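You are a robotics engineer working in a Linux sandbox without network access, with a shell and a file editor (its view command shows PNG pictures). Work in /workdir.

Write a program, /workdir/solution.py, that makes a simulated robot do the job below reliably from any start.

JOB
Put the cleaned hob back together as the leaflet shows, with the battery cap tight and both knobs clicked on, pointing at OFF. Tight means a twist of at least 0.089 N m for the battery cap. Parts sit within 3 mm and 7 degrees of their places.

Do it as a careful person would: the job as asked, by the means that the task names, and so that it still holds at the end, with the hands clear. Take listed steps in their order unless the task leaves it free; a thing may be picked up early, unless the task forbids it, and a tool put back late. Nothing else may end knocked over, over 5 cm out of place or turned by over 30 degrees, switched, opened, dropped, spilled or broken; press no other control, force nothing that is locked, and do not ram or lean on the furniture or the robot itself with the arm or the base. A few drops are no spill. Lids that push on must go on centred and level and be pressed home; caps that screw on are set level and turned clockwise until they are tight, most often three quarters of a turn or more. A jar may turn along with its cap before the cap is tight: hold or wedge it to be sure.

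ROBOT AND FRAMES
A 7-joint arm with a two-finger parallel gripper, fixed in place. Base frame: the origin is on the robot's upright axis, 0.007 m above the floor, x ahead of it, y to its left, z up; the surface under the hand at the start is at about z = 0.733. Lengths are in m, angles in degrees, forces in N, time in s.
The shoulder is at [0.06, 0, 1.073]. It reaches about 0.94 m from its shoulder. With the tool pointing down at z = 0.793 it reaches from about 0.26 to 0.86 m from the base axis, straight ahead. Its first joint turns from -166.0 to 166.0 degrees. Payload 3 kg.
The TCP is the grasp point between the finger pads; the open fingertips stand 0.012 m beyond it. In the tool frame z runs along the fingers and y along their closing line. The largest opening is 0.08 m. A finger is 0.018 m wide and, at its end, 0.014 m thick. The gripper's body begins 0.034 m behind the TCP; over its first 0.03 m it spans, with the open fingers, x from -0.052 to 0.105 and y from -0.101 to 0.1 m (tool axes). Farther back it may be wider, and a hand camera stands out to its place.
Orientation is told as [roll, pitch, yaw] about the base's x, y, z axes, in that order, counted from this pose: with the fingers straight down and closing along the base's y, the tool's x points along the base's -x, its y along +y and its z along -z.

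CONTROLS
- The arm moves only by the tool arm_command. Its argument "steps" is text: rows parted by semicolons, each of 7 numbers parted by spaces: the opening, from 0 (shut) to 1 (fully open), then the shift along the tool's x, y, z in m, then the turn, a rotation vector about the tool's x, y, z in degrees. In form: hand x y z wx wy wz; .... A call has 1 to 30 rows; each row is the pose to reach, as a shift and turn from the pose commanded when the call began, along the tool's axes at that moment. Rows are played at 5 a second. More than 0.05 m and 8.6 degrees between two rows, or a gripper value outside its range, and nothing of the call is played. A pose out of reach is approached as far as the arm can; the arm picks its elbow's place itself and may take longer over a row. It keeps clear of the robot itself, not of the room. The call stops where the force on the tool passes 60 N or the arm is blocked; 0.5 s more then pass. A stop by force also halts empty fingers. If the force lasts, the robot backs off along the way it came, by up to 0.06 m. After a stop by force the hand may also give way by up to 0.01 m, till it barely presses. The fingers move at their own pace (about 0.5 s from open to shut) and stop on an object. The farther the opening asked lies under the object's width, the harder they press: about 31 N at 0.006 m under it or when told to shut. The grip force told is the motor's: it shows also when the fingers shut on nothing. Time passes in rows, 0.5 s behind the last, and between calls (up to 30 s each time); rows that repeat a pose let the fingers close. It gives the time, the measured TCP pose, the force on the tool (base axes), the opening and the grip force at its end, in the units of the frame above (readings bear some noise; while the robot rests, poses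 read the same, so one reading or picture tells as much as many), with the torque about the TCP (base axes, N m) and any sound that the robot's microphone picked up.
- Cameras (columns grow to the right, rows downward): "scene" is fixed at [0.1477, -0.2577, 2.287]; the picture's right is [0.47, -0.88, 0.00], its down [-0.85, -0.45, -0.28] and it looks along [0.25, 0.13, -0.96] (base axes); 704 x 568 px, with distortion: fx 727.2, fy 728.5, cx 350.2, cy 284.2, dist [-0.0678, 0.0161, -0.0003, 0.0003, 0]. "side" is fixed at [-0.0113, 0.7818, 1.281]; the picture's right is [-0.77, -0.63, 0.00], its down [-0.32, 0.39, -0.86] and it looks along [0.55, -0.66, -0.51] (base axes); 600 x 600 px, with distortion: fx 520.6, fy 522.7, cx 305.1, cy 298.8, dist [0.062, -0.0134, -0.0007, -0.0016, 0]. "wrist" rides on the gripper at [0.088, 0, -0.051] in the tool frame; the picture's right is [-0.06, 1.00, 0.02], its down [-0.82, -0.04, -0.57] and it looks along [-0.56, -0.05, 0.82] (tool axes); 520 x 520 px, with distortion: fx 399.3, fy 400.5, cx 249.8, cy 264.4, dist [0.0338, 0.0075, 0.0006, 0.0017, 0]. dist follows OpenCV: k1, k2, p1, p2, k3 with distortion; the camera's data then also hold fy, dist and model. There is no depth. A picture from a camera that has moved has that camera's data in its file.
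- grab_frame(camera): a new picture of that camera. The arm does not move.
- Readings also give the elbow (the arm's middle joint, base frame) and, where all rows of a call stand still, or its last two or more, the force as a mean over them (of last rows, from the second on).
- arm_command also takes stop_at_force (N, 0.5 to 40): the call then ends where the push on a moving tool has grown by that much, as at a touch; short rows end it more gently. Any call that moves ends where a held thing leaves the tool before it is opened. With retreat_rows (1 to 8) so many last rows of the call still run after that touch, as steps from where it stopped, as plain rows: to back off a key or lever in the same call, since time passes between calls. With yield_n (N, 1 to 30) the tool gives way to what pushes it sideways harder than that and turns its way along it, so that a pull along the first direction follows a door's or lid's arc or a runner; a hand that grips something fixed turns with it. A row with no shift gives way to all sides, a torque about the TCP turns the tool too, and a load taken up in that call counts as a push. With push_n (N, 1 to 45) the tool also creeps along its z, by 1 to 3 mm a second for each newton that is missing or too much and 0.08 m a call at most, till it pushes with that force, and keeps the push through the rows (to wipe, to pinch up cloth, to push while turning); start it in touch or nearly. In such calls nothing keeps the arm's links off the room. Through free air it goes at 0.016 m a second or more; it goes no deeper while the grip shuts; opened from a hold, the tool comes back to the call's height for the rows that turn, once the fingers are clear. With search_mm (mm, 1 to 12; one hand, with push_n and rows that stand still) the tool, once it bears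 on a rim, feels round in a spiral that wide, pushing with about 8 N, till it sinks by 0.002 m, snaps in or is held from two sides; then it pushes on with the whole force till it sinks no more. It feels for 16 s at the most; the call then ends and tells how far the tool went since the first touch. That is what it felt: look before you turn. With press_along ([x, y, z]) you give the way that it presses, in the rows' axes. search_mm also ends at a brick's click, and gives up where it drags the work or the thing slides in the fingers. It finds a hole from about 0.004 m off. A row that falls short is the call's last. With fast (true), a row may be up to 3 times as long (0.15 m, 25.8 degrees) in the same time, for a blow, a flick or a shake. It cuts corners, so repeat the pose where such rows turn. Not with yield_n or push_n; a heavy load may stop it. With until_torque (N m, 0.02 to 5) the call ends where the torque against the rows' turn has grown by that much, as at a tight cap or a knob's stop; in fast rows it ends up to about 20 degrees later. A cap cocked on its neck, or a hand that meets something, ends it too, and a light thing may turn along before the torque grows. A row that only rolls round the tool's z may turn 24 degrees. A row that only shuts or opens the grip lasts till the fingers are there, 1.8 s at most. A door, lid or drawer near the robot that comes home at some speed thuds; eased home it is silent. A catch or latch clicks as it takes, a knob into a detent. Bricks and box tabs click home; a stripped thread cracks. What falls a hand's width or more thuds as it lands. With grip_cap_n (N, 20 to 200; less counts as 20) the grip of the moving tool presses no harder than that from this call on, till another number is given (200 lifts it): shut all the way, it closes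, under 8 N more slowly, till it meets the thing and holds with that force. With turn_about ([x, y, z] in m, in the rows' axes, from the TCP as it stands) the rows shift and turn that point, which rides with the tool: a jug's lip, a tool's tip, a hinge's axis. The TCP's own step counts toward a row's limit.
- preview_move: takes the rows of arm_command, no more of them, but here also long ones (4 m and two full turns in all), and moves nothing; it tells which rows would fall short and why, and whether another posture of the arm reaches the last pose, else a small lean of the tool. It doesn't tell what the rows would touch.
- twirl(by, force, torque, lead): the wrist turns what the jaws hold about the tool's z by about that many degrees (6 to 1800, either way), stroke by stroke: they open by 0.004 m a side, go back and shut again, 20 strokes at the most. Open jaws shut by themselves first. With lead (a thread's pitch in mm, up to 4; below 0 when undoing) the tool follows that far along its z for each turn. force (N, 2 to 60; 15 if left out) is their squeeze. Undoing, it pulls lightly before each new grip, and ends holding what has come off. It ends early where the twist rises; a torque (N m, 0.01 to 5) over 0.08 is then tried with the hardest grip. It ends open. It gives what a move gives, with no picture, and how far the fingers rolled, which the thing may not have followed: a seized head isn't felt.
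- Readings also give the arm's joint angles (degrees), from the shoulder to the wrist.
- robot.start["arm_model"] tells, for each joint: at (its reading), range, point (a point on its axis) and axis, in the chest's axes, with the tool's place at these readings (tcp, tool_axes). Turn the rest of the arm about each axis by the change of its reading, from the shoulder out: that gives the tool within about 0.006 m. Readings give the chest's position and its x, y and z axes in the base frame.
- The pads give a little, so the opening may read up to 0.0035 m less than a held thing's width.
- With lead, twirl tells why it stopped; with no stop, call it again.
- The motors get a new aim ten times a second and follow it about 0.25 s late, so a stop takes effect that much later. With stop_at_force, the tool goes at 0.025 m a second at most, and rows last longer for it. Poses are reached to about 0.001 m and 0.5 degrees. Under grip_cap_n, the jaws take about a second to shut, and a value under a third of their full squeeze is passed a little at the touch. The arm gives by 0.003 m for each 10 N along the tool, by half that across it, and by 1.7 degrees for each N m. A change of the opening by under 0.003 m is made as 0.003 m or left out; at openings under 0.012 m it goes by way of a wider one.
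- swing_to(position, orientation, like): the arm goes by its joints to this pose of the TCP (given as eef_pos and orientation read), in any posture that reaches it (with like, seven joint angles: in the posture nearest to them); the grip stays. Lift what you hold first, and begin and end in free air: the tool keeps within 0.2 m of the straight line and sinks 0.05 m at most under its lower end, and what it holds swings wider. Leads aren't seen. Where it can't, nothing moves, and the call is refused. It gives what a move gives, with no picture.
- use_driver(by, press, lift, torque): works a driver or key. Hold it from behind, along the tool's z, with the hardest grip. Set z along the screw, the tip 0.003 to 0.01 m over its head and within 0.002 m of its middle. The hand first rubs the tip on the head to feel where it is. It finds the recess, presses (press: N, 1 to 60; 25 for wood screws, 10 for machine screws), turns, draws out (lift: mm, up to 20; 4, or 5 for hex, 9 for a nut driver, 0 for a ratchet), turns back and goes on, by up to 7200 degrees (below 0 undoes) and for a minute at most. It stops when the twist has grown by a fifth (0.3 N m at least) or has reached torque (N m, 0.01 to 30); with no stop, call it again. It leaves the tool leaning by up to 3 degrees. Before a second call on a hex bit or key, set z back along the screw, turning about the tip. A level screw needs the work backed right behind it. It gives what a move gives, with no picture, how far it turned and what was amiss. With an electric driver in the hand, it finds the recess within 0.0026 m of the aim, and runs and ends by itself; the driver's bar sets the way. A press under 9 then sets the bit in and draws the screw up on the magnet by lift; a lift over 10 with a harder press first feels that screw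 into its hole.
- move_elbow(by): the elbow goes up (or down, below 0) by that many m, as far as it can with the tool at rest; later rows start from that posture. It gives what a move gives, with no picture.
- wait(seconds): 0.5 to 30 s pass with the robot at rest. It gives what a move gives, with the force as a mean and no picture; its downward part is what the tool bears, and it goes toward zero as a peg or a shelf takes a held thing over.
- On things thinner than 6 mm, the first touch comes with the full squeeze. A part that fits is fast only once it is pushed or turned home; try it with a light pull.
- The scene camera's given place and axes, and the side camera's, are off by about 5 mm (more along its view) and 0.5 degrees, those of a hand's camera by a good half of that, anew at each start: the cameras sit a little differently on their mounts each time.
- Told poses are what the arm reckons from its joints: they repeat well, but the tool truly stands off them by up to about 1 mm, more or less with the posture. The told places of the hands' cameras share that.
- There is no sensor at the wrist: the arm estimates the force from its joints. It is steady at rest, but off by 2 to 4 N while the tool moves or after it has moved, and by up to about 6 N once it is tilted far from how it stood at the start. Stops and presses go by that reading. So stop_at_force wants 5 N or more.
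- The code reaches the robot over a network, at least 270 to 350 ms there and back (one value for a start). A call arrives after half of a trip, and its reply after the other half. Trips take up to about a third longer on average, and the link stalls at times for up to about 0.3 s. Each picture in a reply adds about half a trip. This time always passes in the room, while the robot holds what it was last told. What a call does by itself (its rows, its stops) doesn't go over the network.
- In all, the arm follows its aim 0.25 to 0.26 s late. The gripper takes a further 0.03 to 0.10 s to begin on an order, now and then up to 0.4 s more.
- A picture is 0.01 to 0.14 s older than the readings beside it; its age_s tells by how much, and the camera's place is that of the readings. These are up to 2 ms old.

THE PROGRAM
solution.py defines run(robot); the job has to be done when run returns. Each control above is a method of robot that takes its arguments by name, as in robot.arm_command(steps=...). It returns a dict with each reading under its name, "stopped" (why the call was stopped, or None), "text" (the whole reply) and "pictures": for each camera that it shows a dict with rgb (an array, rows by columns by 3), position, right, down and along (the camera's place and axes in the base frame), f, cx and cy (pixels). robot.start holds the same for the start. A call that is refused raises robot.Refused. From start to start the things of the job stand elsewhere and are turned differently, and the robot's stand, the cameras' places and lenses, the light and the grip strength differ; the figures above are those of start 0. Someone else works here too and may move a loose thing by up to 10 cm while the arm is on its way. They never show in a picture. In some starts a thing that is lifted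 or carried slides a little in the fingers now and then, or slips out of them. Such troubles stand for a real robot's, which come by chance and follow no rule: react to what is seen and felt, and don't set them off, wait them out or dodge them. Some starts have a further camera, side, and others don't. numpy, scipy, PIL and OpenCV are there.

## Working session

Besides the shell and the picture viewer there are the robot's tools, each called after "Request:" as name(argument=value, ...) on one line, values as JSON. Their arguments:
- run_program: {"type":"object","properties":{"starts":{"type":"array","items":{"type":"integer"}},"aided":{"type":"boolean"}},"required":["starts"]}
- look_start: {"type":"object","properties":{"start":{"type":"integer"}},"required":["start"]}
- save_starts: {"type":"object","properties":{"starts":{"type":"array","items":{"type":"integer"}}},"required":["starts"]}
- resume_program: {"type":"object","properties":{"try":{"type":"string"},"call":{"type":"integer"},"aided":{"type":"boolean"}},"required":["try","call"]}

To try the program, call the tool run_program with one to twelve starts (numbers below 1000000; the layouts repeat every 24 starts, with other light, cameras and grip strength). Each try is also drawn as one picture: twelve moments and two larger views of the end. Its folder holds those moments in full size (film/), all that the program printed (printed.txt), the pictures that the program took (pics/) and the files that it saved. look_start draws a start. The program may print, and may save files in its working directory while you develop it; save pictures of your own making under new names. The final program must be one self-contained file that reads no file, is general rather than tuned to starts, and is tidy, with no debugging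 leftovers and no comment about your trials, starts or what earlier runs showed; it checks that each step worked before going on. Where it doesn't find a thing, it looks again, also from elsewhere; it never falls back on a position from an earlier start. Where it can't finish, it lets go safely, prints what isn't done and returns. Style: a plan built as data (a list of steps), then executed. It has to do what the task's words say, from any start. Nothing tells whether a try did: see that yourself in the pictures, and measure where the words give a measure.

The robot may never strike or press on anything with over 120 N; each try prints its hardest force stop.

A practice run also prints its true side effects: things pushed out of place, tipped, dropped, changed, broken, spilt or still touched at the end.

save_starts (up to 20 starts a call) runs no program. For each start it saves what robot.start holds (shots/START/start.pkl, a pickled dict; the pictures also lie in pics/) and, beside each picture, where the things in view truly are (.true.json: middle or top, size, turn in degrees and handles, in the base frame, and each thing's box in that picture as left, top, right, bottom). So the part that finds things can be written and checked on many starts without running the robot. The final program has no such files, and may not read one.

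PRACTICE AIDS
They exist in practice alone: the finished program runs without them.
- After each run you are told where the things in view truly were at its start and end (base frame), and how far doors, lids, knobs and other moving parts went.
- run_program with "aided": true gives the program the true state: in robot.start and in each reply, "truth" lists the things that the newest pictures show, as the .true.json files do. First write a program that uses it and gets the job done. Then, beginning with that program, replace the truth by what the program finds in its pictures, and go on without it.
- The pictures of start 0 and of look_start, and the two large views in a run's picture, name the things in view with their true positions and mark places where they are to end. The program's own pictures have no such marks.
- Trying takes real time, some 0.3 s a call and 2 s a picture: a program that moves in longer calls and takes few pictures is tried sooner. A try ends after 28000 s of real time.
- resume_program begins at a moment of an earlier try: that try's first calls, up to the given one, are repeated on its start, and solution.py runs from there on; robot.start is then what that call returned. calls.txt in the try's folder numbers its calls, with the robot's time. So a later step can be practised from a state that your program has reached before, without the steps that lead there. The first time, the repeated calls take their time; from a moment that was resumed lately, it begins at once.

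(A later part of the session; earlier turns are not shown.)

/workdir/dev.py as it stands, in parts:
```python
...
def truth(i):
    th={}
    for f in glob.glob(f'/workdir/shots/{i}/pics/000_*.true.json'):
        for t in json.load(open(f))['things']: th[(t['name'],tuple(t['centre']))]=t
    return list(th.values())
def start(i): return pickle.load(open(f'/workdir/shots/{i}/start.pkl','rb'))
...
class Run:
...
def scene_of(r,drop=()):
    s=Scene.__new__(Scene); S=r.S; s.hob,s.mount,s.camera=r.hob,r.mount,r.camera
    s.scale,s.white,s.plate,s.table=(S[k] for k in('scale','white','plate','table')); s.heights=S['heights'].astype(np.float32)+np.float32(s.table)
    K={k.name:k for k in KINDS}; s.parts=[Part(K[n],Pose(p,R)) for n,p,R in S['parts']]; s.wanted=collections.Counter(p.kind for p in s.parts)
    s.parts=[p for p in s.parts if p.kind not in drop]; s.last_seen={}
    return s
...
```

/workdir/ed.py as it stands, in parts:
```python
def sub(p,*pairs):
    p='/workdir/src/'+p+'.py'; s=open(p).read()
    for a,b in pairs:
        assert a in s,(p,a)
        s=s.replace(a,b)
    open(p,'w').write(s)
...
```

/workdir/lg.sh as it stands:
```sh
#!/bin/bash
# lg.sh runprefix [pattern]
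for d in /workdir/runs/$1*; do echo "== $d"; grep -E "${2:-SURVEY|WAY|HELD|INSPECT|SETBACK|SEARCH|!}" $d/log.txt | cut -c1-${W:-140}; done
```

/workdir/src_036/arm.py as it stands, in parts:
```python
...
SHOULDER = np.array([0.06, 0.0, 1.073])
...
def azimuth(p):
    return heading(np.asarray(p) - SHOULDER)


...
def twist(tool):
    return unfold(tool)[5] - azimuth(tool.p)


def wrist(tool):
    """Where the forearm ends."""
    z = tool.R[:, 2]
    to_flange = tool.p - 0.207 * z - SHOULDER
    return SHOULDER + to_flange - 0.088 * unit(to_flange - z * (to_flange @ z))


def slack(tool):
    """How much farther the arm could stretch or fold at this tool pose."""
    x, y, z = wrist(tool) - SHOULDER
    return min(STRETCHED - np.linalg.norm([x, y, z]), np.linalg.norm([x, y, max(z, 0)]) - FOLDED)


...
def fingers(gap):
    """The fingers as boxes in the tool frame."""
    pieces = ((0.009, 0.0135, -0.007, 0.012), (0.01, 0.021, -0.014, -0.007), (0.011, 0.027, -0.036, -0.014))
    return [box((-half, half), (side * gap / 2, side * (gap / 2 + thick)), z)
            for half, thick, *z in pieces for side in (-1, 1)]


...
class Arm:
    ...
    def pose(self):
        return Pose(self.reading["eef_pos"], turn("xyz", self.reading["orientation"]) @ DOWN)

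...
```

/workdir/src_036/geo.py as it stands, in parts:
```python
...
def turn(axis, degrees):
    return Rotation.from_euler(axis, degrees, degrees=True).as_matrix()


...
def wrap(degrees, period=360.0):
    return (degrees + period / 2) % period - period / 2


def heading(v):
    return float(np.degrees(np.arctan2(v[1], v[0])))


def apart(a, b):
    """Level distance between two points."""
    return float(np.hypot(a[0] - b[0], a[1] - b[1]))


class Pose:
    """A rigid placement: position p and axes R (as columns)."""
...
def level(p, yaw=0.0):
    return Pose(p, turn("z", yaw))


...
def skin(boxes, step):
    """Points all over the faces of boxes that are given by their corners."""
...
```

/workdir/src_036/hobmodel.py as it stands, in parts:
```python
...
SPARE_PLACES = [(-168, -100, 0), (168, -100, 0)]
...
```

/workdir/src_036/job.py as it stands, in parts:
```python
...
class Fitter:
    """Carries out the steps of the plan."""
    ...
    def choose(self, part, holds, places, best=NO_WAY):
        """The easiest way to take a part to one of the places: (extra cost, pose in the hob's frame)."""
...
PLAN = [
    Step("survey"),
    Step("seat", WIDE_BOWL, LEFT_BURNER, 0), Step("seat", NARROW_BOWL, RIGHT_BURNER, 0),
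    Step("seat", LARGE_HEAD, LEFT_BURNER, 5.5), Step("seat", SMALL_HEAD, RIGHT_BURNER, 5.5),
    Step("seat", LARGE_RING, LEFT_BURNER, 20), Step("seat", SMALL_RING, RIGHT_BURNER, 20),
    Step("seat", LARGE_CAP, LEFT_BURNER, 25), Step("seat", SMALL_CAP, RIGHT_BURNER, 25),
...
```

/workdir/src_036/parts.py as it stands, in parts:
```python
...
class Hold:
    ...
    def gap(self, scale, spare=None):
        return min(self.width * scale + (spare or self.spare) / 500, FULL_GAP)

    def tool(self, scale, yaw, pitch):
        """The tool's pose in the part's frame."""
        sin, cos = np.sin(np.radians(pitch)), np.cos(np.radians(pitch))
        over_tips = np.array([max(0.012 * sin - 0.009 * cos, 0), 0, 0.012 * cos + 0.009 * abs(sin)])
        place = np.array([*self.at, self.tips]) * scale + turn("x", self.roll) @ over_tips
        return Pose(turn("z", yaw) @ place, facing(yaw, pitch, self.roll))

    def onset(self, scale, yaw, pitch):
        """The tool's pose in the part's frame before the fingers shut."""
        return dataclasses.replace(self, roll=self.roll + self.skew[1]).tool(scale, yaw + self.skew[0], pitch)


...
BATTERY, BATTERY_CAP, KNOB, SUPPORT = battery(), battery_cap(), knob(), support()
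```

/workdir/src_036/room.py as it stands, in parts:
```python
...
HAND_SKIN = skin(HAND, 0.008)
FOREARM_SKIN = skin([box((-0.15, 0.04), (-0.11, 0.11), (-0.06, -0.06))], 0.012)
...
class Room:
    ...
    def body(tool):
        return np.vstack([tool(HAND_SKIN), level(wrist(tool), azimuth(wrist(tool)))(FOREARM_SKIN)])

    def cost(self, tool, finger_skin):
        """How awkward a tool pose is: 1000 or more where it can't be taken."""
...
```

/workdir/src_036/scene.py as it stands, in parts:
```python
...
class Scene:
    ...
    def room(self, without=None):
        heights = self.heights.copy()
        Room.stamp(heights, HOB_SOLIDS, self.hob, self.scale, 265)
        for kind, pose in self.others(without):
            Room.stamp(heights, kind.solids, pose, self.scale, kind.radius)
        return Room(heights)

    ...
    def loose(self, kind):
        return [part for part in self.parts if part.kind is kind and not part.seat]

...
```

```bash
cd /workdir && cat t18.py && cat t17.py && cat dev.py | head -90 && cat src/res.py src/x2.py
```

```text
from dev import *
import sys
for name in sys.argv[1:]:
    r=Run(name); s=scene_of(r); s.parts=[p for p in s.parts if p.kind in (KNOB,SUPPORT)]
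    part=max(s.loose(KNOB),key=lambda p:apart(p.pose.p,SHOULDER))
    f=Fitter.__new__(Fitter); f.scene=s; t=time.time()
    spares=[(25, level(np.array(place) * s.scale, yaw)) for place in SPARE_PLACES for yaw in range(0,360,45)]
    w=f.choose(part,KNOB.makeshifts,spares,f.choose(part,KNOB.holds,spares)); a=part.pose@w.onset
    print(w.cost,w.hold,twist(a),180-a.tilt,slack(a),time.time()-t)
from dev import *
import sys
r=Run(sys.argv[1]); s=scene_of(r); s.parts=[p for p in s.parts if p.kind in (KNOB,SUPPORT)]
part=max(s.loose(KNOB),key=lambda p:apart(p.pose.p,SHOULDER)); room=s.room(part)
for yaw in range(0,360,15):
    o=[]
    for roll in range(-35,36,5):
        hold=Hold(10.6,17,12,roll=roll); tips=skin(fingers(hold.gap(s.scale)),.003)
        for pitch in PITCHES:
            t=part.pose@hold.tool(s.scale,yaw,pitch); c=room.cost(t,tips)
            if c<1000: o.append((round(c),pitch,roll,round(slack(t)*1e3)))
    if o: print(yaw,round(twist(t)),len(o),sorted(o)[:2],sorted(o,key=lambda a:abs(a[2]))[:1])
import functools, contextlib, copy, dataclasses, itertools, json, glob, cv2, numpy as np, pickle
from scipy.spatial.transform import Rotation
from scipy.optimize import least_squares
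from scipy.spatial import cKDTree
exec(open('/workdir/src/geo.py').read())
np.set_printoptions(precision=4,suppress=True,linewidth=200)
from mont import mont
def loadpic(f):
    d=json.load(open(f[:-4]+'.json')); d['rgb']=cv2.imread(f)[:,:,::-1].copy(); return d
def wrist(run): return sorted(glob.glob(f'/workdir/runs/{run}*/pics/*wrist.png'))
def fingers0(v):
    cv2.fillPoly(v.free,[np.array([[0,465],[55,370],[140,370],[140,455],[60,520],[0,520]]),np.array([[520,420],[495,362],[415,362],[415,450],[520,520]])],0)
    return v
def samples(v,pose,s,layers):
    eye=pose.inverse()(v.pose.p)/s
    Ps=[];Ns=[]
    for i,L in enumerate(layers):
        P,N=outline(L,eye)
        others=[x for j,M in enumerate(layers) if j!=i for x in M]
        k=~hidden(others,eye,P+0.1*N,0.995)
        Ps.append(P[k]);Ns.append(N[k])
    P=np.vstack(Ps);N=np.vstack(Ns)
    uv=v.project(pose(P*s)); n=unit(v.project(pose((P+0.1*N)*s))-uv)
    k=v.shows(uv)
    return uv[k],n[k]
def draw(v,uv,e=None,z=3,crop=True):
    im=cv2.resize(v.smooth[:,:,::-1].astype(np.uint8),None,fx=z,fy=z,interpolation=cv2.INTER_CUBIC)
    for p in uv: cv2.circle(im,tuple(np.rint(((p+.5)*z-.5)*16).astype(int)),14,(0,255,0),-1,cv2.LINE_AA,4)
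    if e is not None:
        for p in e: cv2.circle(im,tuple(np.rint(((p+.5)*z-.5)*16).astype(int)),10,(0,0,255),-1,cv2.LINE_AA,4)
    if crop and len(uv):
        c=(uv.min(0)+uv.max(0))/2*z; h=(uv.max(0)-uv.min(0)).max()/2*z+30
        im=cv2.getRectSubPix(im,(int(2*h),int(2*h)),tuple(np.rint(c)))
    return im
def measure(views,model,x0,free,reaches=(8,5,3,2,2),prior={}):
    """model(x,i,v)-> pose,s,layers (may set v.pose)"""
    x=dict(x0)
    for reach in reaches:
        E=[]
        for i,v in enumerate(views):
            uv,n=samples(v,*model(x,i,v))
            if len(uv)==0: E.append((uv,np.zeros(0),n)); continue
            o,c=v.find_edges(uv,n,reach); k=c>12
            E.append((uv[k]+o[k,None]*n[k],np.minimum(c[k]/50,1),n[k]))
        def res(z):
            y=dict(x); y.update({k:x[k]+zz-10 for k,zz in zip(free,z)}); r=[]
            for i,(v,(e,w,en)) in enumerate(zip(views,E)):
                if len(e)==0: continue
                uv,n=samples(v,*model(y,i,v)); _,j=cKDTree(np.c_[uv,n*10]).query(np.c_[e,en*10])
                r.append(((e-uv[j])*n[j]).sum(1)*w)
            r.append([(y[k]-x0[k])/prior.get(k,30) for k in free])
            return np.concatenate(r)
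        o=least_squares(res,np.full(len(free),10.),loss='cauchy',f_scale=reach/5,diff_step=1e-5,max_nfev=6)
        x.update({k:x[k]+zz-10 for k,zz in zip(free,o.x)})
    print('mad',np.median(abs(o.fun)),{k:round(float(x[k]),2) for k in free})
    return x
def truth(i):
    th={}
    for f in glob.glob(f'/workdir/shots/{i}/pics/000_*.true.json'):
        for t in json.load(open(f))['things']: th[(t['name'],tuple(t['centre']))]=t
    return list(th.values())
def start(i): return pickle.load(open(f'/workdir/shots/{i}/start.pkl','rb'))
import collections, time, re, os
from scipy import ndimage, fft
for _f in ('arm','hobmodel','parts','fit','find'): exec(open(f'/workdir/src/{_f}.py').read())
def tru(i):
    return truth(i%24)
def finger_mask(v,cam,gap):
    for s in (-1,1):
        for c in ([(x,s*(gap/2+y),z) for x in(-9,9) for y in(0,13.5) for z in(-7,11.5)],[(x,s*(gap/2+y),z) for x in(-10,10) for y,z in((6,-6),(15,-6),(15,-22),(27,-22))],[(x,s*(gap/2+y),z) for x in(-11,11) for y in(0,27) for z in(-24,-36)]):
            h=cv2.convexHull(np.rint(v.project(np.array(c)/1e3,cam)).astype(np.int32)); cv2.fillConvexPoly(v.free,h,0); cv2.polylines(v.free,[h],True,0,9)
def survey(d):
    hp,hR,s,mp,mR,cp,cR=pickle.load(open(d+'/cal.pkl','rb'))
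    V=[View(loadpic(f),Pose(mp,mR)) for f in sorted(glob.glob(d+'/pics/*wrist.png'))]
    for v in V: finger_mask(v,Pose(cp,cR)@Pose(mp,mR),80)
    return V,Pose(hp,hR),s,int(d.split('start')[1])
exec(open('/workdir/src/room.py').read())
def survey2(d):
    i=int(d.split('start')[1]); fs=sorted(glob.glob(d+'/pics/*wrist.png')); V=[View(loadpic(f)) for f in fs]; st=start(i%24)
    cam=Pose(st['eef_pos'],turn('xyz',st['orientation'])@DOWN).inverse()@V[0].told
    V=[v.behind(*map(v.told@cam.inverse(),fingers(.08))) for v in V]
    pose,s=find_hob(V[2:8])
    r=fit(V[8:13],[HOB_MARKS],pose,s,[15,15,15,0,0,3,4,4,4,6,.5,.5,.5],search=25,mount=Pose())
    r=fit(V[2:26],[HOB_MARKS],r.pose,r.scale,[15,15,15,0,0,3,4,4,4,6,.5,.5,.5],mount=r.mount); print(r.support)
    return V[2:26],r.pose,r.scale,i
KINDS=[v for v in list(globals().values()) if isinstance(v,Kind)]
class Run:
    def __init__(s,name):
        s.d=glob.glob(f'/workdir/runs/{name}')[0]; S=pickle.load(open(s.d+'/survey.pkl','rb')); s.S=S
        s.hob,s.mount,s.camera,s.scale=Pose(*S['hob']),Pose(*S['mount']),Pose(*S['camera']),S['scale']
def restore(robot, name, done):
    S = _pk.load(open(f'/workdir/runs/{name}/survey.pkl', 'rb'))
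    f = Fitter(robot, [step.kind for step in PLAN if step.action == "seat"]); s = f.scene
    s.hob, s.mount, s.camera = (Pose(*S[k]) for k in ('hob', 'mount', 'camera'))
    s.scale, s.white, s.plate, s.table = (S[k] for k in ('scale', 'white', 'plate', 'table'))
    s.heights = S['heights'].astype(np.float32) + np.float32(s.table)
    K = {k.name: k for k in s.wanted}
    s.parts = [Part(K[n], Pose(p, R)) for n, p, R in S['parts']]
    for step in PLAN[:done]:
        if step.action == 'seat':
            seat = Pose(np.array([*step.at, step.height]) * s.scale)
            part = min((p for p in s.parts if p.kind is step.kind and not p.seat), key=lambda p: apart(p.pose.p, (s.hob @ seat).p))
            part.seat, part.pose = seat, s.hob @ seat
            f.stacks[step.at].append(part)
    return f
def which(robot, prefix):
    import glob, json
    return min((d.split('/')[-2] for d in glob.glob(f'/workdir/runs/{prefix}*/survey.pkl')), key=lambda n: np.linalg.norm(np.subtract(json.load(open(f'/workdir/runs/{n}/pics/000_scene.json'))['position'], robot.start['pictures']['scene']['position'])))
def topple(f, kind, angle, h):
    s, arm = f.scene, f.arm
    part = s.loose(kind)[0]
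    way = f.choose(part, kind.holds, [(0, Pose(np.array(p) * s.scale)) for p in SPARE_PLACES])
    f.grip = f.pinch(part, way)
    room = s.room(part)
    d = ndimage.distance_transform_edt(room.widened[0] < s.table + 0.003)
    r = np.hypot(*(Room.grid.xy - SHOULDER[:2]).transpose(2, 0, 1))
    az = np.degrees(np.arctan2(Room.grid.xy[..., 1], Room.grid.xy[..., 0] - 0.06))
    known = [azimuth(p.pose.p) for p in s.parts]
    d = d * (r > 0.55) * (r < 0.68) * (az > min(known) + 6) * (az < max(known) - 6)
    spot = np.r_[Room.grid.xy[np.unravel_index(d.argmax(), d.shape)], s.table + h]
    pitch = 180 - way.grasp.tilt
    goal = min((Pose(spot, facing(azimuth(spot) + t, pitch + angle)) for t in (90, 120, 150, 180, -90)), key=lambda t: room.overlap(room.body(t), 8))
    goal = goal.shifted(max(0, room.overlap(room.body(goal), 8) + 0.008) * UP)
    f.go(arm.aim.shifted(0.02 * UP), step=0.007)
    f.go(*room.route(arm.aim, goal, arm.opening, f.grip.hull()), step=0.03)
    _log('TOPPLE', kind.name, goal.p * 1e3, pitch + angle, d.max() * 2)
    f.let_go(way.hold)
    s.lose(part, spot)


def run(robot):
    f = Fitter(robot, [step.kind for step in PLAN if step.action == "seat"])
    carry_out(f, PLAN[0])
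    k = int(f.scene.hob.p[0] * 1e4) % 2
    for kind, angle, h, step in ((BATTERY, 45, 0.035, 9), (BATTERY_CAP, 68, 0.04, 10), (KNOB, 95, 0.05, 12), ((SMALL_CAP, SMALL_HEAD)[k], 112, 0.05, 0)):
        try:
            topple(f, kind, angle, h)
        except Setback as e:
            print('topple', e); f.recover()
        if step:
            print(kind.name, carry_out(f, PLAN[step]))
        else:
            part = f.scene.loose(kind)[0]
            if part.pose.tilt > FALLEN:
                way = f.choose_righting(part, s.room(part)); f.carry(part, way); f.scene.lose(part, (f.scene.hob @ way.place).p)
    f.scene.rise()
ATTEMPTS = 4
```

```bash
cd /workdir && W=220 ./lg.sh 036_start157 | grep -n -i -E "knob|SETBACK" | head -40; sed -n 90,140p dev.py
```

```text
7:[78] SETBACK in seat the wide-holed drip bowl doesn't sit right
36:[238] SETBACK in carry the arm stopped: stopped in row 22: the held thing left the tool; the commanded pose is now the measured one
59:[412] WAY knob [418.2 536.2 742.8] cost 22 width 33 lean 25>25 twist -12->62 slack 64 cpu 0.4 [-105.  -108.     3.3] 
60:[412] WAY knob [418.2 536.2 742.8] cost 22 width 33 lean 25>25 twist -12->62 slack 64 cpu 0.3 [-105.  -108.     3.3] 
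61:[425] HELD knob [ 0.3 -0.4 -0.4] [0. 0. 0.]
62:[435] INSPECT knob True [-0.1  0.4 -0.3] [ 0.3 -0.3 -0.5]
63:[435] WAY knob [428.6 168.  815.2] cost 0 width 33 lean 0>0 twist 61->62 slack 109 cpu 0.3 [-105. -108.    2.] 
65:[463] INSPECT knob True [-0.1 -0.  -0.4] [ 0.2 -0.2 -1.2]
66:[463] WAY none knob [ 908.9 -261.2  742.8] 0
67:[463] WAY none knob [ 908.9 -261.2  742.8] 0
68:[469] SEARCH search_near knob [([909.0, -261.0, 743.0], 0)] cpu 11
69:[469] SETBACK in pinch the hand can't get at the knob
70:[471] WAY none knob [ 909.4 -261.1  742.8] 0
71:[471] WAY none knob [ 909.4 -261.1  742.8] 0
72:[478] SEARCH search_near knob [([909.0, -261.0, 743.0], 0)] cpu 11
73:[478] SETBACK in pinch the hand can't get at the knob
74:[480] WAY none knob [ 909.3 -261.1  742.8] 0
75:[480] WAY none knob [ 909.3 -261.1  742.8] 0
76:[487] SEARCH search_near knob [([909.0, -261.0, 743.0], 0)] cpu 11
77:[487] SETBACK in pinch the hand can't get at the knob
78:[489] WAY none knob [ 909.4 -261.   742.8] 0
79:[489] WAY none knob [ 909.4 -261.   742.8] 0
80:[496] SEARCH search_near knob [([909.0, -261.0, 743.0], 0)] cpu 11
81:[496] SETBACK in pinch the hand can't get at the knob
82:[498] WAY none knob [ 909.4 -261.1  742.8] 0
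83:[498] WAY none knob [ 909.4 -261.1  742.8] 0
84:[504] SEARCH search_near knob [([909.0, -261.0, 743.0], 0)] cpu 11
85:[504] SETBACK in pinch the hand can't get at the knob
86:[506] WAY none knob [ 909.4 -261.1  742.8] 0
87:[506] WAY none knob [ 909.4 -261.1  742.8] 0
88:[513] SEARCH search_near knob [([909.0, -261.0, 743.0], 0)] cpu 12
89:[513] SETBACK in pinch the hand can't get at the knob
90:[515] WAY none knob [ 909.5 -261.   742.8] 0
91:[515] WAY none knob [ 909.5 -261.   742.8] 0
92:[522] SEARCH search_near knob [([909.0, -261.0, 743.0], 0)] cpu 11
93:[522] SETBACK in pinch the hand can't get at the knob
94:[524] WAY none knob [ 909.4 -261.1  742.8] 0
95:[524] WAY none knob [ 909.4 -261.1  742.8] 0
96:[531] SEARCH search_near knob [([909.0, -261.0, 743.0], 0)] cpu 12
97:[531] SETBACK in pinch the hand can't get at the knob
        s.hob,s.mount,s.camera,s.scale=Pose(*S['hob']),Pose(*S['mount']),Pose(*S['camera']),S['scale']
        n=[int(l.split()[0]) for l in open(s.d+'/calls.txt') if 'grab_frame' in l]
        s.files=dict(zip(n,sorted(glob.glob(s.d+'/pics/*wrist.png'),key=lambda f:int(f.split('/')[-1].split('_')[0]))[1:]))
        s.open={int(m[0]):float(m[1]) for m in re.findall(r'\[(\d+)\]    \..* o ([\d.-]+) J',open(s.d+'/log.txt').read())}
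    def view(s,n):
        v=View(loadpic(s.files[n]),s.mount); v.tool=v.told@s.camera.inverse(); v.gap=s.open[max(k for k in s.open if k<n)]
        return v.behind(*map(v.tool,fingers(v.gap)))
exec(open('/workdir/src/scene.py').read()); exec(open('/workdir/src/job.py').read())
def scene_of(r,drop=()):
    s=Scene.__new__(Scene); S=r.S; s.hob,s.mount,s.camera=r.hob,r.mount,r.camera
    s.scale,s.white,s.plate,s.table=(S[k] for k in('scale','white','plate','table')); s.heights=S['heights'].astype(np.float32)+np.float32(s.table)
    K={k.name:k for k in KINDS}; s.parts=[Part(K[n],Pose(p,R)) for n,p,R in S['parts']]; s.wanted=collections.Counter(p.kind for p in s.parts)
    s.parts=[p for p in s.parts if p.kind not in drop]; s.last_seen={}
    return s
def last(r,n,k=4): return [r.view(i) for i in sorted(i for i in r.files if i<=n)[-k:]]
def tones(V,kind,pose,s):
    out=[]
    for paint,points in kind.paints:
        c=usual_colour(V,pose,s.scale,points,kind.solids)
        if c is None: out.append(None); continue
        R,G,B=np.log(c/s.white); out.append((paint,round(float(R-G),2),round(float(B-G),2),round(float(G+.223),2)))
    return out
TN={'battery':'spark battery','knob':'gas knob'}
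def survey_views(r):
    n=int(re.search(r'\[(\d+)\] SURVEY',open(r.d+'/log.txt').read())[1])
    V=[r.view(i) for i in sorted(i for i in r.files if i<=n)[-24:]]
    return V[:6]+V[11:]
```

```bash
cd /workdir && python3 t18.py 036_start157 036_start155; python3 t17.py 036_start157
```

```text
160.39445210463623 Hold(width=10.6, tips=16, spare=12, at=(0, 0), yaws=(90, 270), roll=0, pitch=0, skew=(-32, 0), cost=50.666666666666664) 182.82316333793977 39.99999999999997 0.004707615326277947 1.6215569972991943
114.01210486641449 Hold(width=10.6, tips=16, spare=12, at=(0, 0), yaws=(90, 270), roll=0, pitch=0, skew=(32, -21), cost=71.66666666666667) 79.37116247769234 23.16187868490036 0.02008678482217685 1.760545253753662
0 -38 4 [(57, -25, 25, 2), (63, -30, 25, 4)] [(57, -25, 25, 2)]
15 -23 4 [(52, -30, 25, 6), (53, -25, 25, 3)] [(56, -30, 20, 2)]
30 -8 2 [(60, -30, 20, 2), (65, -30, 25, 4)] [(60, -30, 20, 2)]
75 37 2 [(69, -30, -20, 0), (77, -30, -25, 2)] [(69, -30, -20, 0)]
90 52 3 [(53, -30, -25, 6), (53, -30, -20, 2)] [(53, -30, -20, 2)]
105 67 5 [(51, -25, -25, 3), (55, -30, -25, 6)] [(71, -30, -20, 0)]
120 82 2 [(100, -20, -30, 5), (113, -15, -30, 2)] [(113, -15, -30, 2)]
165 126 3 [(91, 10, -30, 0), (107, 20, -30, 3)] [(91, 10, -30, 0)]
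180 141 8 [(43, 30, -25, 4), (56, 25, -25, 2)] [(56, 40, -20, 1)]
195 156 9 [(32, 30, -25, 6), (37, 35, -20, 5)] [(83, 50, -5, 1)]
210 171 10 [(45, 30, -25, 4), (47, 35, -15, 4)] [(104, 45, 0, 4)]
225 186 9 [(50, 35, -15, 2), (52, 40, 5, 3)] [(63, 40, 0, 4)]
240 201 8 [(60, 35, 10, 0), (63, 35, 15, 0)] [(100, 40, 0, 5)]
255 216 1 [(213, 45, -10, 1)] [(213, 45, -10, 1)]
345 -53 3 [(92, -10, 30, 0), (108, -20, 30, 3)] [(92, -10, 30, 0)]
```

```bash
cd /workdir && cat > t19.py <<'EOF'
from dev import *
import sys
def state(name,done):
    r=Run(name); s=scene_of(r); f=Fitter.__new__(Fitter); f.scene=s; f.stacks=collections.defaultdict(list)
    for step in PLAN[:done]:
        if step.action=='seat':
            seat=Pose(np.array([*step.at,step.height])*s.scale)
            part=min(s.loose(step.kind),key=lambda p:apart(p.pose.p,(s.hob@seat).p)); part.seat,part.pose=seat,s.hob@seat; f.stacks[step.at].append(part)
    return r,s,f
if __name__=='__main__':
  for name in sys.argv[1:]:
    r,s,f=state(name,14)
    part=s.loose(KNOB)[0]; t=time.time()
    spares=[(25, level(np.array(place) * s.scale, yaw)) for place in SPARE_PLACES for yaw in range(0,360,45)]
    w=f.choose(part,KNOB.makeshifts,spares,f.choose(part,KNOB.holds,spares))
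    print(name,part.pose.p,part.pose.yaw,azimuth(part.pose.p),apart(part.pose.p,SHOULDER),s.table,w.cost)
    if w.hold:
        a=part.pose@w.onset
        print('  ',w.hold,twist(a),180-a.tilt,slack(a),time.time()-t)
EOF
python3 t19.py 036_start157 036_start155; ls runs | grep -E "start(13|37|61|133|11|15|20|131|135|140|1001|1004|1019)$"; head -3 runs/036_start157/log.txt | cut -c1-200; grep -n "chest" runs/036_start157/*.txt | head -3; python3 - <<'EOF'
import pickle
for i in range(24):
    s=pickle.load(open(f'/workdir/shots/{i}/start.pkl','rb')); print(i,s['chest position'],end='; ')
print(s['arm_model'])
EOF
```

```text
036_start157 [ 0.9089 -0.2612  0.7428] -72.28344772253801 -17.10400855190249 0.8881354505682797 0.7427833584086112 1000
036_start155 [ 0.5869 -0.4775  0.7495] -155.64374693066117 -42.18493036615523 0.7111312143326216 0.7494724791241693 25.217138409325827
   Hold(width=33, tips=10, spare=5, at=(0, 0), yaws=(0, 180), roll=0, pitch=0, skew=(0, 0), cost=0) 66.54118343549408 0.0 0.08914833051465765 0.5946197509765625
011_start11
011_start13
011_start20
012_start20
020_start131
020_start133
020_start135
021_start131
022_start131
024_start131
026_start131
027_start131
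028_start131
029_start131
031_start131
031_start133
031_start135
033_start131
034_start131
035_start131
036_start140
[2]    . arm_command  1.4 [0.4819, -0.0326, 1.1104] [0.0, 0.0, 0.0] F [0.1, 0.2, -2.4] M 0.1 o 0.08 J [-3, -24, -1, 137, 0, 66, -4]
[3]    . swing_to  3.9 [0.3316, -0.3229, 1.1372] [0.2, 24.1, -49.8] F [0.0, -0.9, -0.3] M 0.15 o 0.08 J [-48, -8, -2, 116, 0, 97, 0]
[5]    . swing_to  6.2 [0.449, -0.1636, 1.1369] [-0.2, 24.2, -22.9] F [0.1, -0.9, -0.8] M 0.0 o 0.08 J [-24, -8, 2, 116, 0, 97, 0]
0 [0.0001, 0.0002, 1.0729]; 1 [0.0, -0.0002, 1.0727]; 2 [-0.0002, 0.0001, 1.0729]; 3 [-0.0, 0.0, 1.0729]; 4 [0.0001, 0.0002, 1.073]; 5 [0.0001, -0.0, 1.0731]; 6 [-0.0, -0.0002, 1.0731]; 7 [-0.0001, -0.0002, 1.0728]; 8 [0.0002, -0.0003, 1.0729]; 9 [-0.0002, 0.0, 1.073]; 10 [0.0, 0.0001, 1.073]; 11 [0.0, 0.0, 1.073]; 12 [-0.0002, 0.0001, 1.0731]; 13 [-0.0001, -0.0001, 1.0731]; 14 [-0.0, -0.0, 1.0731]; 15 [0.0001, 0.0001, 1.073]; 16 [0.0001, -0.0, 1.0731]; 17 [0.0001, 0.0002, 1.073]; 18 [-0.0001, 0.0, 1.073]; 19 [0.0001, 0.0, 1.0729]; 20 [-0.0, 0.0001, 1.073]; 21 [-0.0001, -0.0001, 1.0732]; 22 [0.0003, 0.0, 1.0731]; 23 [0.0001, -0.0, 1.0728]; {'at': [33.39, -12.39, 0.59, 132.38, 0.14, 60.05, 33.85], 'range': [[-164.0, 164.0], [-99.0, 99.0], [-164.0, 164.0], [6.0, 174.0], [-164.0, 164.0], [-33.0, 179.0], [-209.0, 119.0]], 'point': [[0.06, 0.0, 0.0], [0.06, 0.0, 0.0], [0.0034, -0.0373, 0.3086], [0.0702, 0.0077, 0.3263], [0.3804, 0.2164, 0.2059], [0.3804, 0.2164, 0.2059], [0.4533, 0.2654, 0.0988]], 'axis': [[0.0, 0.0, 1.0], [-0.5503, 0.835, 0.0], [-0.1792, -0.1181, 0.9767], [-0.5587, 0.8294, -0.0022], [0.7189, 0.483, -0.4998], [-0.5577, 0.83, -0.0001], [-0.0005, -0.0005, -1.0]], 'slides': [False, False, False, False, False, False, False], 'tcp': [0.4533, 0.2654, -0.0012], 'tool_axes':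 [[-1.0, -0.0008, 0.0005], [-0.0008, 1.0, -0.0005], [-0.0005, -0.0005, -1.0]]}
```

```bash
cd /workdir && cat > t20.py <<'EOF'
from t19 import *
r,s,f=state('036_start157',14)
part=s.loose(KNOB)[0]; room=s.room(part)
hold=[h for h in KNOB.makeshifts if h.skew==(-32,0)][0]
taking,leaving=(skin(fingers(hold.gap(s.scale, spare)), 0.003) for spare in (hold.spare, 3))
for yaw in (90,270):
    t=part.pose@hold.onset(s.scale,yaw,40); print(yaw,room.cost(t,taking),slack(t),twist(t))
    g=hold.tool(s.scale,yaw,40)
    for place in SPARE_PLACES:
        print([round(room.cost(s.hob@level(np.array(place)*s.scale,y)@g,leaving)) for y in range(0,360,45)])
print(s.hob.p,s.hob.yaw)
for p in s.parts: print(p.kind.name,p.pose.p,p.seat and p.seat.p)
EOF
python3 t20.py
```

```text
90 1000 -0.23873032934359806 2.8179631107039427
[1, 3, 0, 1, 151, 154, 1000, 1]
[0, 0, 1, 1000, 1000, 1000, 1, 1]
270 1100.627080239211 0.004707615326277947 182.82316333793977
[151, 154, 1000, 1, 1, 3, 0, 1]
[1000, 1000, 1, 1, 0, 0, 1, 1000]
[0.5285 0.0571 0.8124] -93.6408929830651
small burner cap [ 0.5616 -0.0496  0.8372] [0.1044 0.0398 0.0249]
battery cap [0.4214 0.0639 0.817 ] [ 0.     -0.1074  0.0046]
large burner cap [0.5748 0.1587 0.8372] [-0.1044  0.0398  0.0249]
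pan support [0.4579 0.4045 0.7428] None
pan support [ 0.464  -0.3254  0.7428] None
knob [ 0.9089 -0.2612  0.7428] None
knob [0.428  0.1681 0.8157] [-0.1044 -0.1074  0.0033]
large flame ring [0.5748 0.1587 0.8323] [-0.1044  0.0398  0.0199]
small flame ring [ 0.5616 -0.0496  0.8323] [0.1044 0.0398 0.0199]
small burner head [ 0.5616 -0.0496  0.8178] [0.1044 0.0398 0.0055]
battery [0.4214 0.0639 0.7826] [ 0.     -0.1074 -0.0298]
large burner head [0.5748 0.1587 0.8178] [-0.1044  0.0398  0.0055]
narrow-holed drip bowl [ 0.5616 -0.0496  0.8124] [0.1044 0.0398 0.    ]
wide-holed drip bowl [0.5748 0.1587 0.8124] [-0.1044  0.0398  0.    ]
```

```bash
cd /workdir && for d in 020_start133 031_start133 036_start157 020_start131 031_start131 036_start155 031_start135 036_start140; do grep SURVEY runs/$d/log.txt | cut -c1-120; done; ls shots | tr '\n' ' '; python3 - <<'EOF'
from dev import *
for i in sorted(int(x) for x in os.listdir('shots') if x.isdigit()):
    T=truth(i); o=[]
    for t in T:
        c=np.array(t['centre']); r=apart(c,SHOULDER)
        if r>0.8 and 'leaflet' not in t['name']: o.append((t['name'],round(r,3),round(c[2],3),round(wrap(t.get('turn',0)-azimuth(c)))))
    if o: print(i,o)
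EOF
```

```text
[54] SURVEY [528.1  57.2 812. ] -93.66 0.991 [-0.5  0.1  4.2] missing [] cpu 44
[54] SURVEY [528.5  57.1 812.4] -93.64 0.9942 [-0.3 -3.  -1.6] missing [] cpu 48
[52] SURVEY [437.6 100.5 819.6] -91.27 1.0028 [ 3.8 -2.8  3.5] missing ['battery cap'] cpu 46
[54] SURVEY [437.7 100.3 820. ] -91.31 1.0029 [ 4.2 -2.6  3.2] missing [] cpu 37
[55] SURVEY [439.1 101.2 819.9] -91.19 1.0057 [-2.1  1.7 -1.8] missing [] cpu 51
[53] SURVEY [477.9  63.7 800.9] -74.96 0.9626 [-1.7  1.2 -7.2] missing [] cpu 41
[54] SURVEY [ 472.8 -156.7  808.9] -12.57 0.9775 [-1.  -2.6  6.2] missing [] cpu 43
0 1 10 1000 1001 1002 1003 1004 1005 1006 1007 1008 1009 1010 1011 11 12 13 14 15 16 17 18 19 2 20 21 22 23 24 25 26 3 37 4 40 43 48 5 6 61 7 8 9 0 [('large burner head', 0.828, np.float64(0.742), -26), ('large burner cap', 0.856, np.float64(0.74), 45), ('small burner cap', 0.81, np.float64(0.74), 30)]
1 [('large burner head', 0.804, np.float64(0.753), -33), ('small burner cap', 0.86, np.float64(0.751), -42), ('gas knob', 0.805, np.float64(0.757), 17), ('battery cap', 0.861, np.float64(0.756), -51)]
2 [('large burner head', 0.876, np.float64(0.749), -41), ('large flame ring', 0.87, np.float64(0.746), 27), ('battery cap', 0.821, np.float64(0.752), 41)]
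3 [('large burner cap', 0.805, np.float64(0.756), -32)]
4 [('large burner head', 0.849, np.float64(0.74), -48), ('small burner head', 0.872, np.float64(0.74), -42)]
5 [('large burner head', 0.858, np.float64(0.755), -39)]
6 [('large burner head', 0.824, np.float64(0.745), -44), ('large burner cap', 0.856, np.float64(0.743), -30), ('small burner cap', 0.854, np.float64(0.743), -39)]
7 [('small burner head', 0.816, np.float64(0.748), 38), ('small burner cap', 0.823, np.float64(0.746), -28), ('battery cap', 0.868, np.float64(0.75), 23)]
8 [('large flame ring', 0.831, np.float64(0.737), -16), ('small burner cap', 0.833, np.float64(0.738), 50)]
10 [('large burner head', 0.804, np.float64(0.753), 44), ('small burner cap', 0.864, np.float64(0.751), 27)]
11 [('small flame ring', 0.807, np.float64(0.756), -32), ('gas knob', 0.848, np.float64(0.763), 10)]
12 [('large flame ring', 0.862, np.float64(0.755), -47), ('narrow-holed drip bowl', 0.806, np.float64(0.756), 19), ('small burner head', 0.828, np.float64(0.759), -42)]
13 [('large burner cap', 0.851, np.float64(0.75), -35), ('small flame ring', 0.853, np.float64(0.749), -45), ('gas knob', 0.889, np.float64(0.756), 17)]
14 [('large flame ring', 0.849, np.float64(0.752), -28), ('narrow-holed drip bowl', 0.833, np.float64(0.753), 38)]
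15 [('gas knob', 0.861, np.float64(0.746), 34)]
16 [('large burner cap', 0.884, np.float64(0.753), -38), ('small burner head', 0.859, np.float64(0.755), 36)]
18 [('large burner cap', 0.819, np.float64(0.739), -51)]
19 [('wide-holed drip bowl', 0.867, np.float64(0.743), -67), ('large flame ring', 0.841, np.float64(0.742), -11)]
20 [('gas knob', 0.827, np.float64(0.753), 40)]
21 [('large burner head', 0.83, np.float64(0.752), -69), ('large burner cap', 0.875, np.float64(0.75), -7), ('small burner head', 0.846, np.float64(0.752), -2)]
22 [('large burner head', 0.814, np.float64(0.754), -35)]
23 [('large flame ring', 0.83, np.float64(0.753), -29)]
24 [('large burner head', 0.828, np.float64(0.742), -26), ('large burner cap', 0.856, np.float64(0.74), 45), ('small burner cap', 0.81, np.float64(0.74), 30)]
25 [('large burner head', 0.804, np.float64(0.753), -33), ('small burner cap', 0.86, np.float64(0.751), -42), ('gas knob', 0.805, np.float64(0.757), 17), ('battery cap', 0.861, np.float64(0.756), -51)]
26 [('large burner head', 0.876, np.float64(0.749), -41), ('large flame ring', 0.87, np.float64(0.746), 27), ('battery cap', 0.821, np.float64(0.752), 41)]
37 [('large burner cap', 0.851, np.float64(0.75), -35), ('small flame ring', 0.853, np.float64(0.749), -45), ('gas knob', 0.889, np.float64(0.756), 17)]
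40 [('large burner cap', 0.884, np.float64(0.753), -38), ('small burner head', 0.859, np.float64(0.755), 36)]
43 [('wide-holed drip bowl', 0.867, np.float64(0.743), -67), ('large flame ring', 0.841, np.float64(0.742), -11)]
48 [('large burner head', 0.828, np.float64(0.742), -26), ('large burner cap', 0.856, np.float64(0.74), 45), ('small burner cap', 0.81, np.float64(0.74), 30)]
61 [('large burner cap', 0.851, np.float64(0.75), -35), ('small flame ring', 0.853, np.float64(0.749), -45), ('gas knob', 0.889, np.float64(0.756), 17)]
1000 [('large burner cap', 0.884, np.float64(0.753), -38), ('small burner head', 0.859, np.float64(0.755), 36)]
1002 [('large burner cap', 0.819, np.float64(0.739), -51)]
1003 [('wide-holed drip bowl', 0.867, np.float64(0.743), -67), ('large flame ring', 0.841, np.float64(0.742), -11)]
1004 [('gas knob', 0.827, np.float64(0.753), 40)]
1005 [('large burner head', 0.83, np.float64(0.752), -69), ('large burner cap', 0.875, np.float64(0.75), -7), ('small burner head', 0.846, np.float64(0.752), -2)]
1006 [('large burner head', 0.814, np.float64(0.754), -35)]
1007 [('large flame ring', 0.83, np.float64(0.753), -29)]
1008 [('large burner head', 0.828, np.float64(0.742), -26), ('large burner cap', 0.856, np.float64(0.74), 45), ('small burner cap', 0.81, np.float64(0.74), 30)]
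1009 [('large burner head', 0.804, np.float64(0.753), -33), ('small burner cap', 0.86, np.float64(0.751), -42), ('gas knob', 0.805, np.float64(0.757), 17), ('battery cap', 0.861, np.float64(0.756), -51)]
1010 [('large burner head', 0.876, np.float64(0.749), -41), ('large flame ring', 0.87, np.float64(0.746), 27), ('battery cap', 0.821, np.float64(0.752), 41)]
1011 [('large burner cap', 0.805, np.float64(0.756), -32)]
```

```bash
cd /workdir && cat ed.py && cat > e.py <<'EOF'
from ed import *
sub('room',('''        return np.vstack([tool(HAND_SKIN), level(wrist(tool), azimuth(wrist(tool)))(FOREARM_SKIN)])''',
'''        end = wrist(tool)
        dip = max(heading([apart(end, SHOULDER), SHOULDER[2] - end[2]]), 0)
        return np.vstack([tool(HAND_SKIN), Pose(end, turn("yz", [dip, azimuth(end)]))(FOREARM_SKIN)])'''))
EOF
PYTHONPATH=. python3 e.py; python3 t19.py 036_start157; ls runs/*/survey.pkl | wc -l; ls runs/*/survey.pkl | sed 's/.*start\([0-9]*\).*/\1/' | awk '{print $1%24}' | sort -n | uniq -c | tr '\n' ' '
```

```text
def sub(p,*pairs):
    p='/workdir/src/'+p+'.py'; s=open(p).read()
    for a,b in pairs:
        assert a in s,(p,a)
        s=s.replace(a,b)
    open(p,'w').write(s)
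def span(p,a,b,new):
    p='/workdir/src/'+p+'.py'; s=open(p).read(); i=s.index(a); j=s.index(b,i) if b else len(s)
    open(p,'w').write(s[:i]+new+s[j:])
036_start157 [ 0.9089 -0.2612  0.7428] -72.28344772253801 -17.10400855190249 0.8881354505682797 0.7427833584086112 132.39445210463623
   Hold(width=10.6, tips=16, spare=12, at=(0, 0), yaws=(90, 270), roll=0, pitch=0, skew=(-32, 0), cost=50.666666666666664) 182.82316333793977 39.99999999999997 0.004707615326277947 1.6288847923278809
40
      3 0       2 1       2 2       1 3       2 4       3 5       3 6       2 7       1 8       1 9       2 10       3 11       1 12       2 13       1 14       2 15       2 16       1 17       1 18       1 19       1 20       1 21       1 22       1 23 
```

```bash
cd /workdir && cat tries.py held.py | head -70; python3 tries.py 036 031 | head -40
```

```text
import glob,re,sys,collections
S=collections.defaultdict(list)
for f in sorted(sum((glob.glob(f'runs/{p}*/log.txt') for p in sys.argv[1:]),[])):
    cur=None
    for l in open(f):
        m=re.search(r'WAY ([a-z -]+) \[.*lean (\d+)>(\d+)',l)
        if m: cur=[m[1],0,m[3]]
        if ' HELD ' in l and cur: cur[1]+=1
        if cur and cur[1] and ('INSPECT' in l or 'SETBACK' in l):
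            S[cur[0]].append((cur[1],f.split('start')[1].split('/')[0],cur[2])); cur=None
for k,v in S.items(): print(k,len(v),' '.join(f'{n}x({s},{p}°)' for n,s,p in v if n>1))
import glob,re,sys,collections,numpy as np
np.set_printoptions(precision=2,suppress=True)
S=collections.defaultdict(list); I=collections.defaultdict(list); M=collections.defaultdict(list)
vec=lambda s:np.array(s.split(),float)
for f in sorted(sum((glob.glob(f'runs/{p}*/log.txt') for p in sys.argv[1:]),[])):
    first=False
    for l in open(f):
        m=re.search(r'WAY ([a-z -]+) \[',l)
        if m: first=True; k=m[1]
        m=re.search(r'HELD ([a-z -]+) \[(.*?)\]',l)
        if m and first: S[m[1]].append(vec(m[2])); first=False
        m=re.search(r'INSPECT ([a-z -]+) True \[(.*?)\] \[(.*?)\]',l)
        if m: I[m[1]].append(np.r_[vec(m[2]),vec(m[3])])
        m=re.search(r'fit measure 2 search 0 d \[(.*?)\]',l)
        if m: M[k].append(vec(m[1])[2])
mad=lambda v:1.48*np.median(np.abs(v-np.median(v,0)),0)
for k,v in S.items(): print(k[:14].ljust(14),len(v),np.median(v,0),mad(v),'z',np.median(M[k]),'insp',np.median(I[k],0),mad(I[k]))
wide-holed drip bowl 20 2x(157,14°)
narrow-holed drip bowl 21 8x(127,14°) 2x(128,14°) 2x(139,14°)
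large burner head 21 2x(127,15°)
small burner head 21 3x(139,10°) 8x(140,10°) 8x(140,15°)
large flame ring 19 
small flame ring 19 
large burner cap 20 
small burner cap 20 8x(143,10°) 7x(143,10°)
battery 19 
battery cap 21 2x(126,35°) 4x(131,10°)
knob 44 3x(125,0°) 7x(128,0°) 8x(130,5°) 7x(130,35°) 3x(130,0°) 3x(133,25°)
pan support 32 2x(128,0°) 2x(150,0°)
```

```bash
cd /workdir && W=170 ./lg.sh 036_start140 | sed -n 1,60p
```

```text
== /workdir/runs/036_start140
[54] SURVEY [ 472.8 -156.7  808.9] -12.57 0.9775 [-1.  -2.6  6.2] missing [] cpu 43
[54] WAY wide-holed drip bowl [ 547.2 -471.5  740.5] cost 1 width 4 lean 14>14 twist 130->43 slack 30 cpu 0.4 [-105.   40.    0.] 
[54] WAY wide-holed drip bowl [ 547.2 -471.5  740.5] cost 1 width 4 lean 14>14 twist 130->43 slack 30 cpu 0.3 [-105.   40.    0.] 
[68] HELD wide-holed drip bowl [-2.  -1.6  0.4] [-0.1  1.3 -0. ]
[78] INSPECT wide-holed drip bowl True [0.8 1.5 0.2] [-1.5  0.1 -0. ]
[78] WAY narrow-holed drip bowl [707.2 184.6 740.5] cost 0 width 4 lean 14>14 twist 45->48 slack 202 cpu 0.5 [105.  40.   0.] 
[78] WAY narrow-holed drip bowl [707.2 184.6 740.5] cost 0 width 4 lean 14>14 twist 45->48 slack 202 cpu 0.3 [105.  40.   0.] 
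[91] HELD narrow-holed drip bowl [-2.9 -0.2  0.8] [ 0.7 -0.2  0. ]
[101] INSPECT narrow-holed drip bowl True [-0.8  1.2 -0. ] [-0.3  0.2  0.2]
[101] WAY large burner head [519.4 453.  740.5] cost 9 width 77 lean 10>10 twist 55->54 slack 131 cpu 0.7 [-105.    40.     5.5] 
[101] WAY large burner head [519.4 453.  740.5] cost 9 width 77 lean 10>10 twist 55->54 slack 131 cpu 0.3 [-105.    40.     5.5] 
[116] HELD large burner head [ 1.  -0.6  0.4] [0. 0. 0.]
[126] INSPECT large burner head True [ 0.  -0.1  0.4] [0.3 0.  0.1]
[126] WAY small burner head [594.4  90.4 740.5] cost 7 width 61 lean 10>10 twist 100->73 slack 241 cpu 0.4 [105.   40.    5.5] 
[126] WAY small burner head [594.4  90.4 740.5] cost 7 width 61 lean 10>10 twist 100->73 slack 241 cpu 0.3 [105.   40.    5.5] 
[143] SEARCH search_near small burner head [([528.0, 54.0, 740.0], 0)] cpu 10
[143] SETBACK in pinch the small burner head is no longer where it was
[145] WAY small burner head [527.8  54.3 740.5] cost 81 width 32 lean 10>10 twist 107->78 slack 166 cpu 1.5 [105.   40.    5.5] 
[145] WAY small burner head [527.8  54.3 740.5] cost 81 width 32 lean 10>10 twist 107->78 slack 166 cpu 0.3 [105.   40.    5.5] 
[157]   ! ['stopped in row 11: the held thing left the tool; the commanded pose is'] 
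[157] SETBACK in carry the arm stopped: stopped in row 11: the held thing left the tool; the commanded pose is now the measured one
[172] SEARCH search_near small burner head [([586.0, 39.0, 745.0], 3)] cpu 29
[172] WAY small burner head [585.7  38.8 745.3] cost 8 width 61 lean 7>10 twist -106->113 slack 246 cpu 0.4 [105.   40.    5.5] 
[172] WAY small burner head [585.7  38.8 745.3] cost 8 width 61 lean 7>10 twist -106->113 slack 246 cpu 0.3 [105.   40.    5.5] 
[186] HELD small burner head [0.  0.4 0.3] [0. 0. 0.]
[189]   ! ['stopped in row 3: the force on the tool changed by as much as was aske'] 
[191] HELD small burner head [ 0.4  0.  -0.3] [0. 0. 0.]
[194]   ! ['stopped in row 3: the force on the tool changed by as much as was aske'] 
[196] HELD small burner head [0. 0. 0.] [0. 0. 0.]
[198]   ! ['stopped in row 17: the force on the tool changed by as much as was ask'] 
[200] HELD small burner head [-0.4 -0.1  0.6] [0. 0. 0.]
[202]   ! ['stopped in row 21: the force on the tool changed by as much as was ask'] 
[204] HELD small burner head [0. 0. 0.] [0. 0. 0.]
[207]   ! ['stopped in row 4: the force on the tool changed by as much as was aske'] 
[209] HELD small burner head [ 0.3 -0.  -0.6] [0. 0. 0.]
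[211]   ! ['stopped in row 15: the force on the tool changed by as much as was ask'] 
[213] HELD small burner head [0. 0. 0.] [0. 0. 0.]
[215]   ! ['stopped in row 10: the force on the tool changed by as much as was ask'] 
[217] HELD small burner head [0. 0. 0.] [0. 0. 0.]
[219]   ! ['stopped in row 18: the force on the tool changed by as much as was ask'] 
[220] SETBACK in carry the small burner head doesn't go into its seat
[224] HELD small burner head [0. 0. 0.] [0. 0. 0.]
[230] WAY small burner head [586.3  37.9 746. ] cost 13 width 61 lean 15>15 twist 84->-58 slack 241 cpu 0.8 [105.   40.    5.5] 
[230] WAY small burner head [586.3  37.9 746. ] cost 13 width 61 lean 15>15 twist 84->-58 slack 241 cpu 0.3 [105.   40.    5.5] 
[244] HELD small burner head [0.6 0.1 0.3] [0. 0. 0.]
[247]   ! ['stopped in row 4: the force on the tool changed by as much as was aske'] 
[249] HELD small burner head [ 0.7 -0.2 -2.8] [0. 0. 0.]
[252]   ! ['stopped in row 4: the force on the tool changed by as much as was aske'] 
[254] HELD small burner head [ 0.  0. -0.] [0. 0. 0.]
[257]   ! ['stopped in row 4: the force on the tool changed by as much as was aske'] 
[259] HELD small burner head [ 0.  -0.  -0.1] [0. 0. 0.]
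[261]   ! ['stopped in row 15: the force on the tool changed by as much as was ask'] 
[263] HELD small burner head [0. 0. 0.] [0. 0. 0.]
[265]   ! ['stopped in row 22: the force on the tool changed by as much as was ask'] 
[267] HELD small burner head [ 0. -0. -0.] [0. 0. 0.]
[270]   ! ['stopped in row 4: the force on the tool changed by as much as was aske'] 
[272] HELD small burner head [-0.  0. -0.] [0. 0. 0.]
[274]   ! ['stopped in row 16: the force on the tool changed by as much as was ask'] 
[276] HELD small burner head [ 0.   0.  -0.1] [0. 0. 0.]
```

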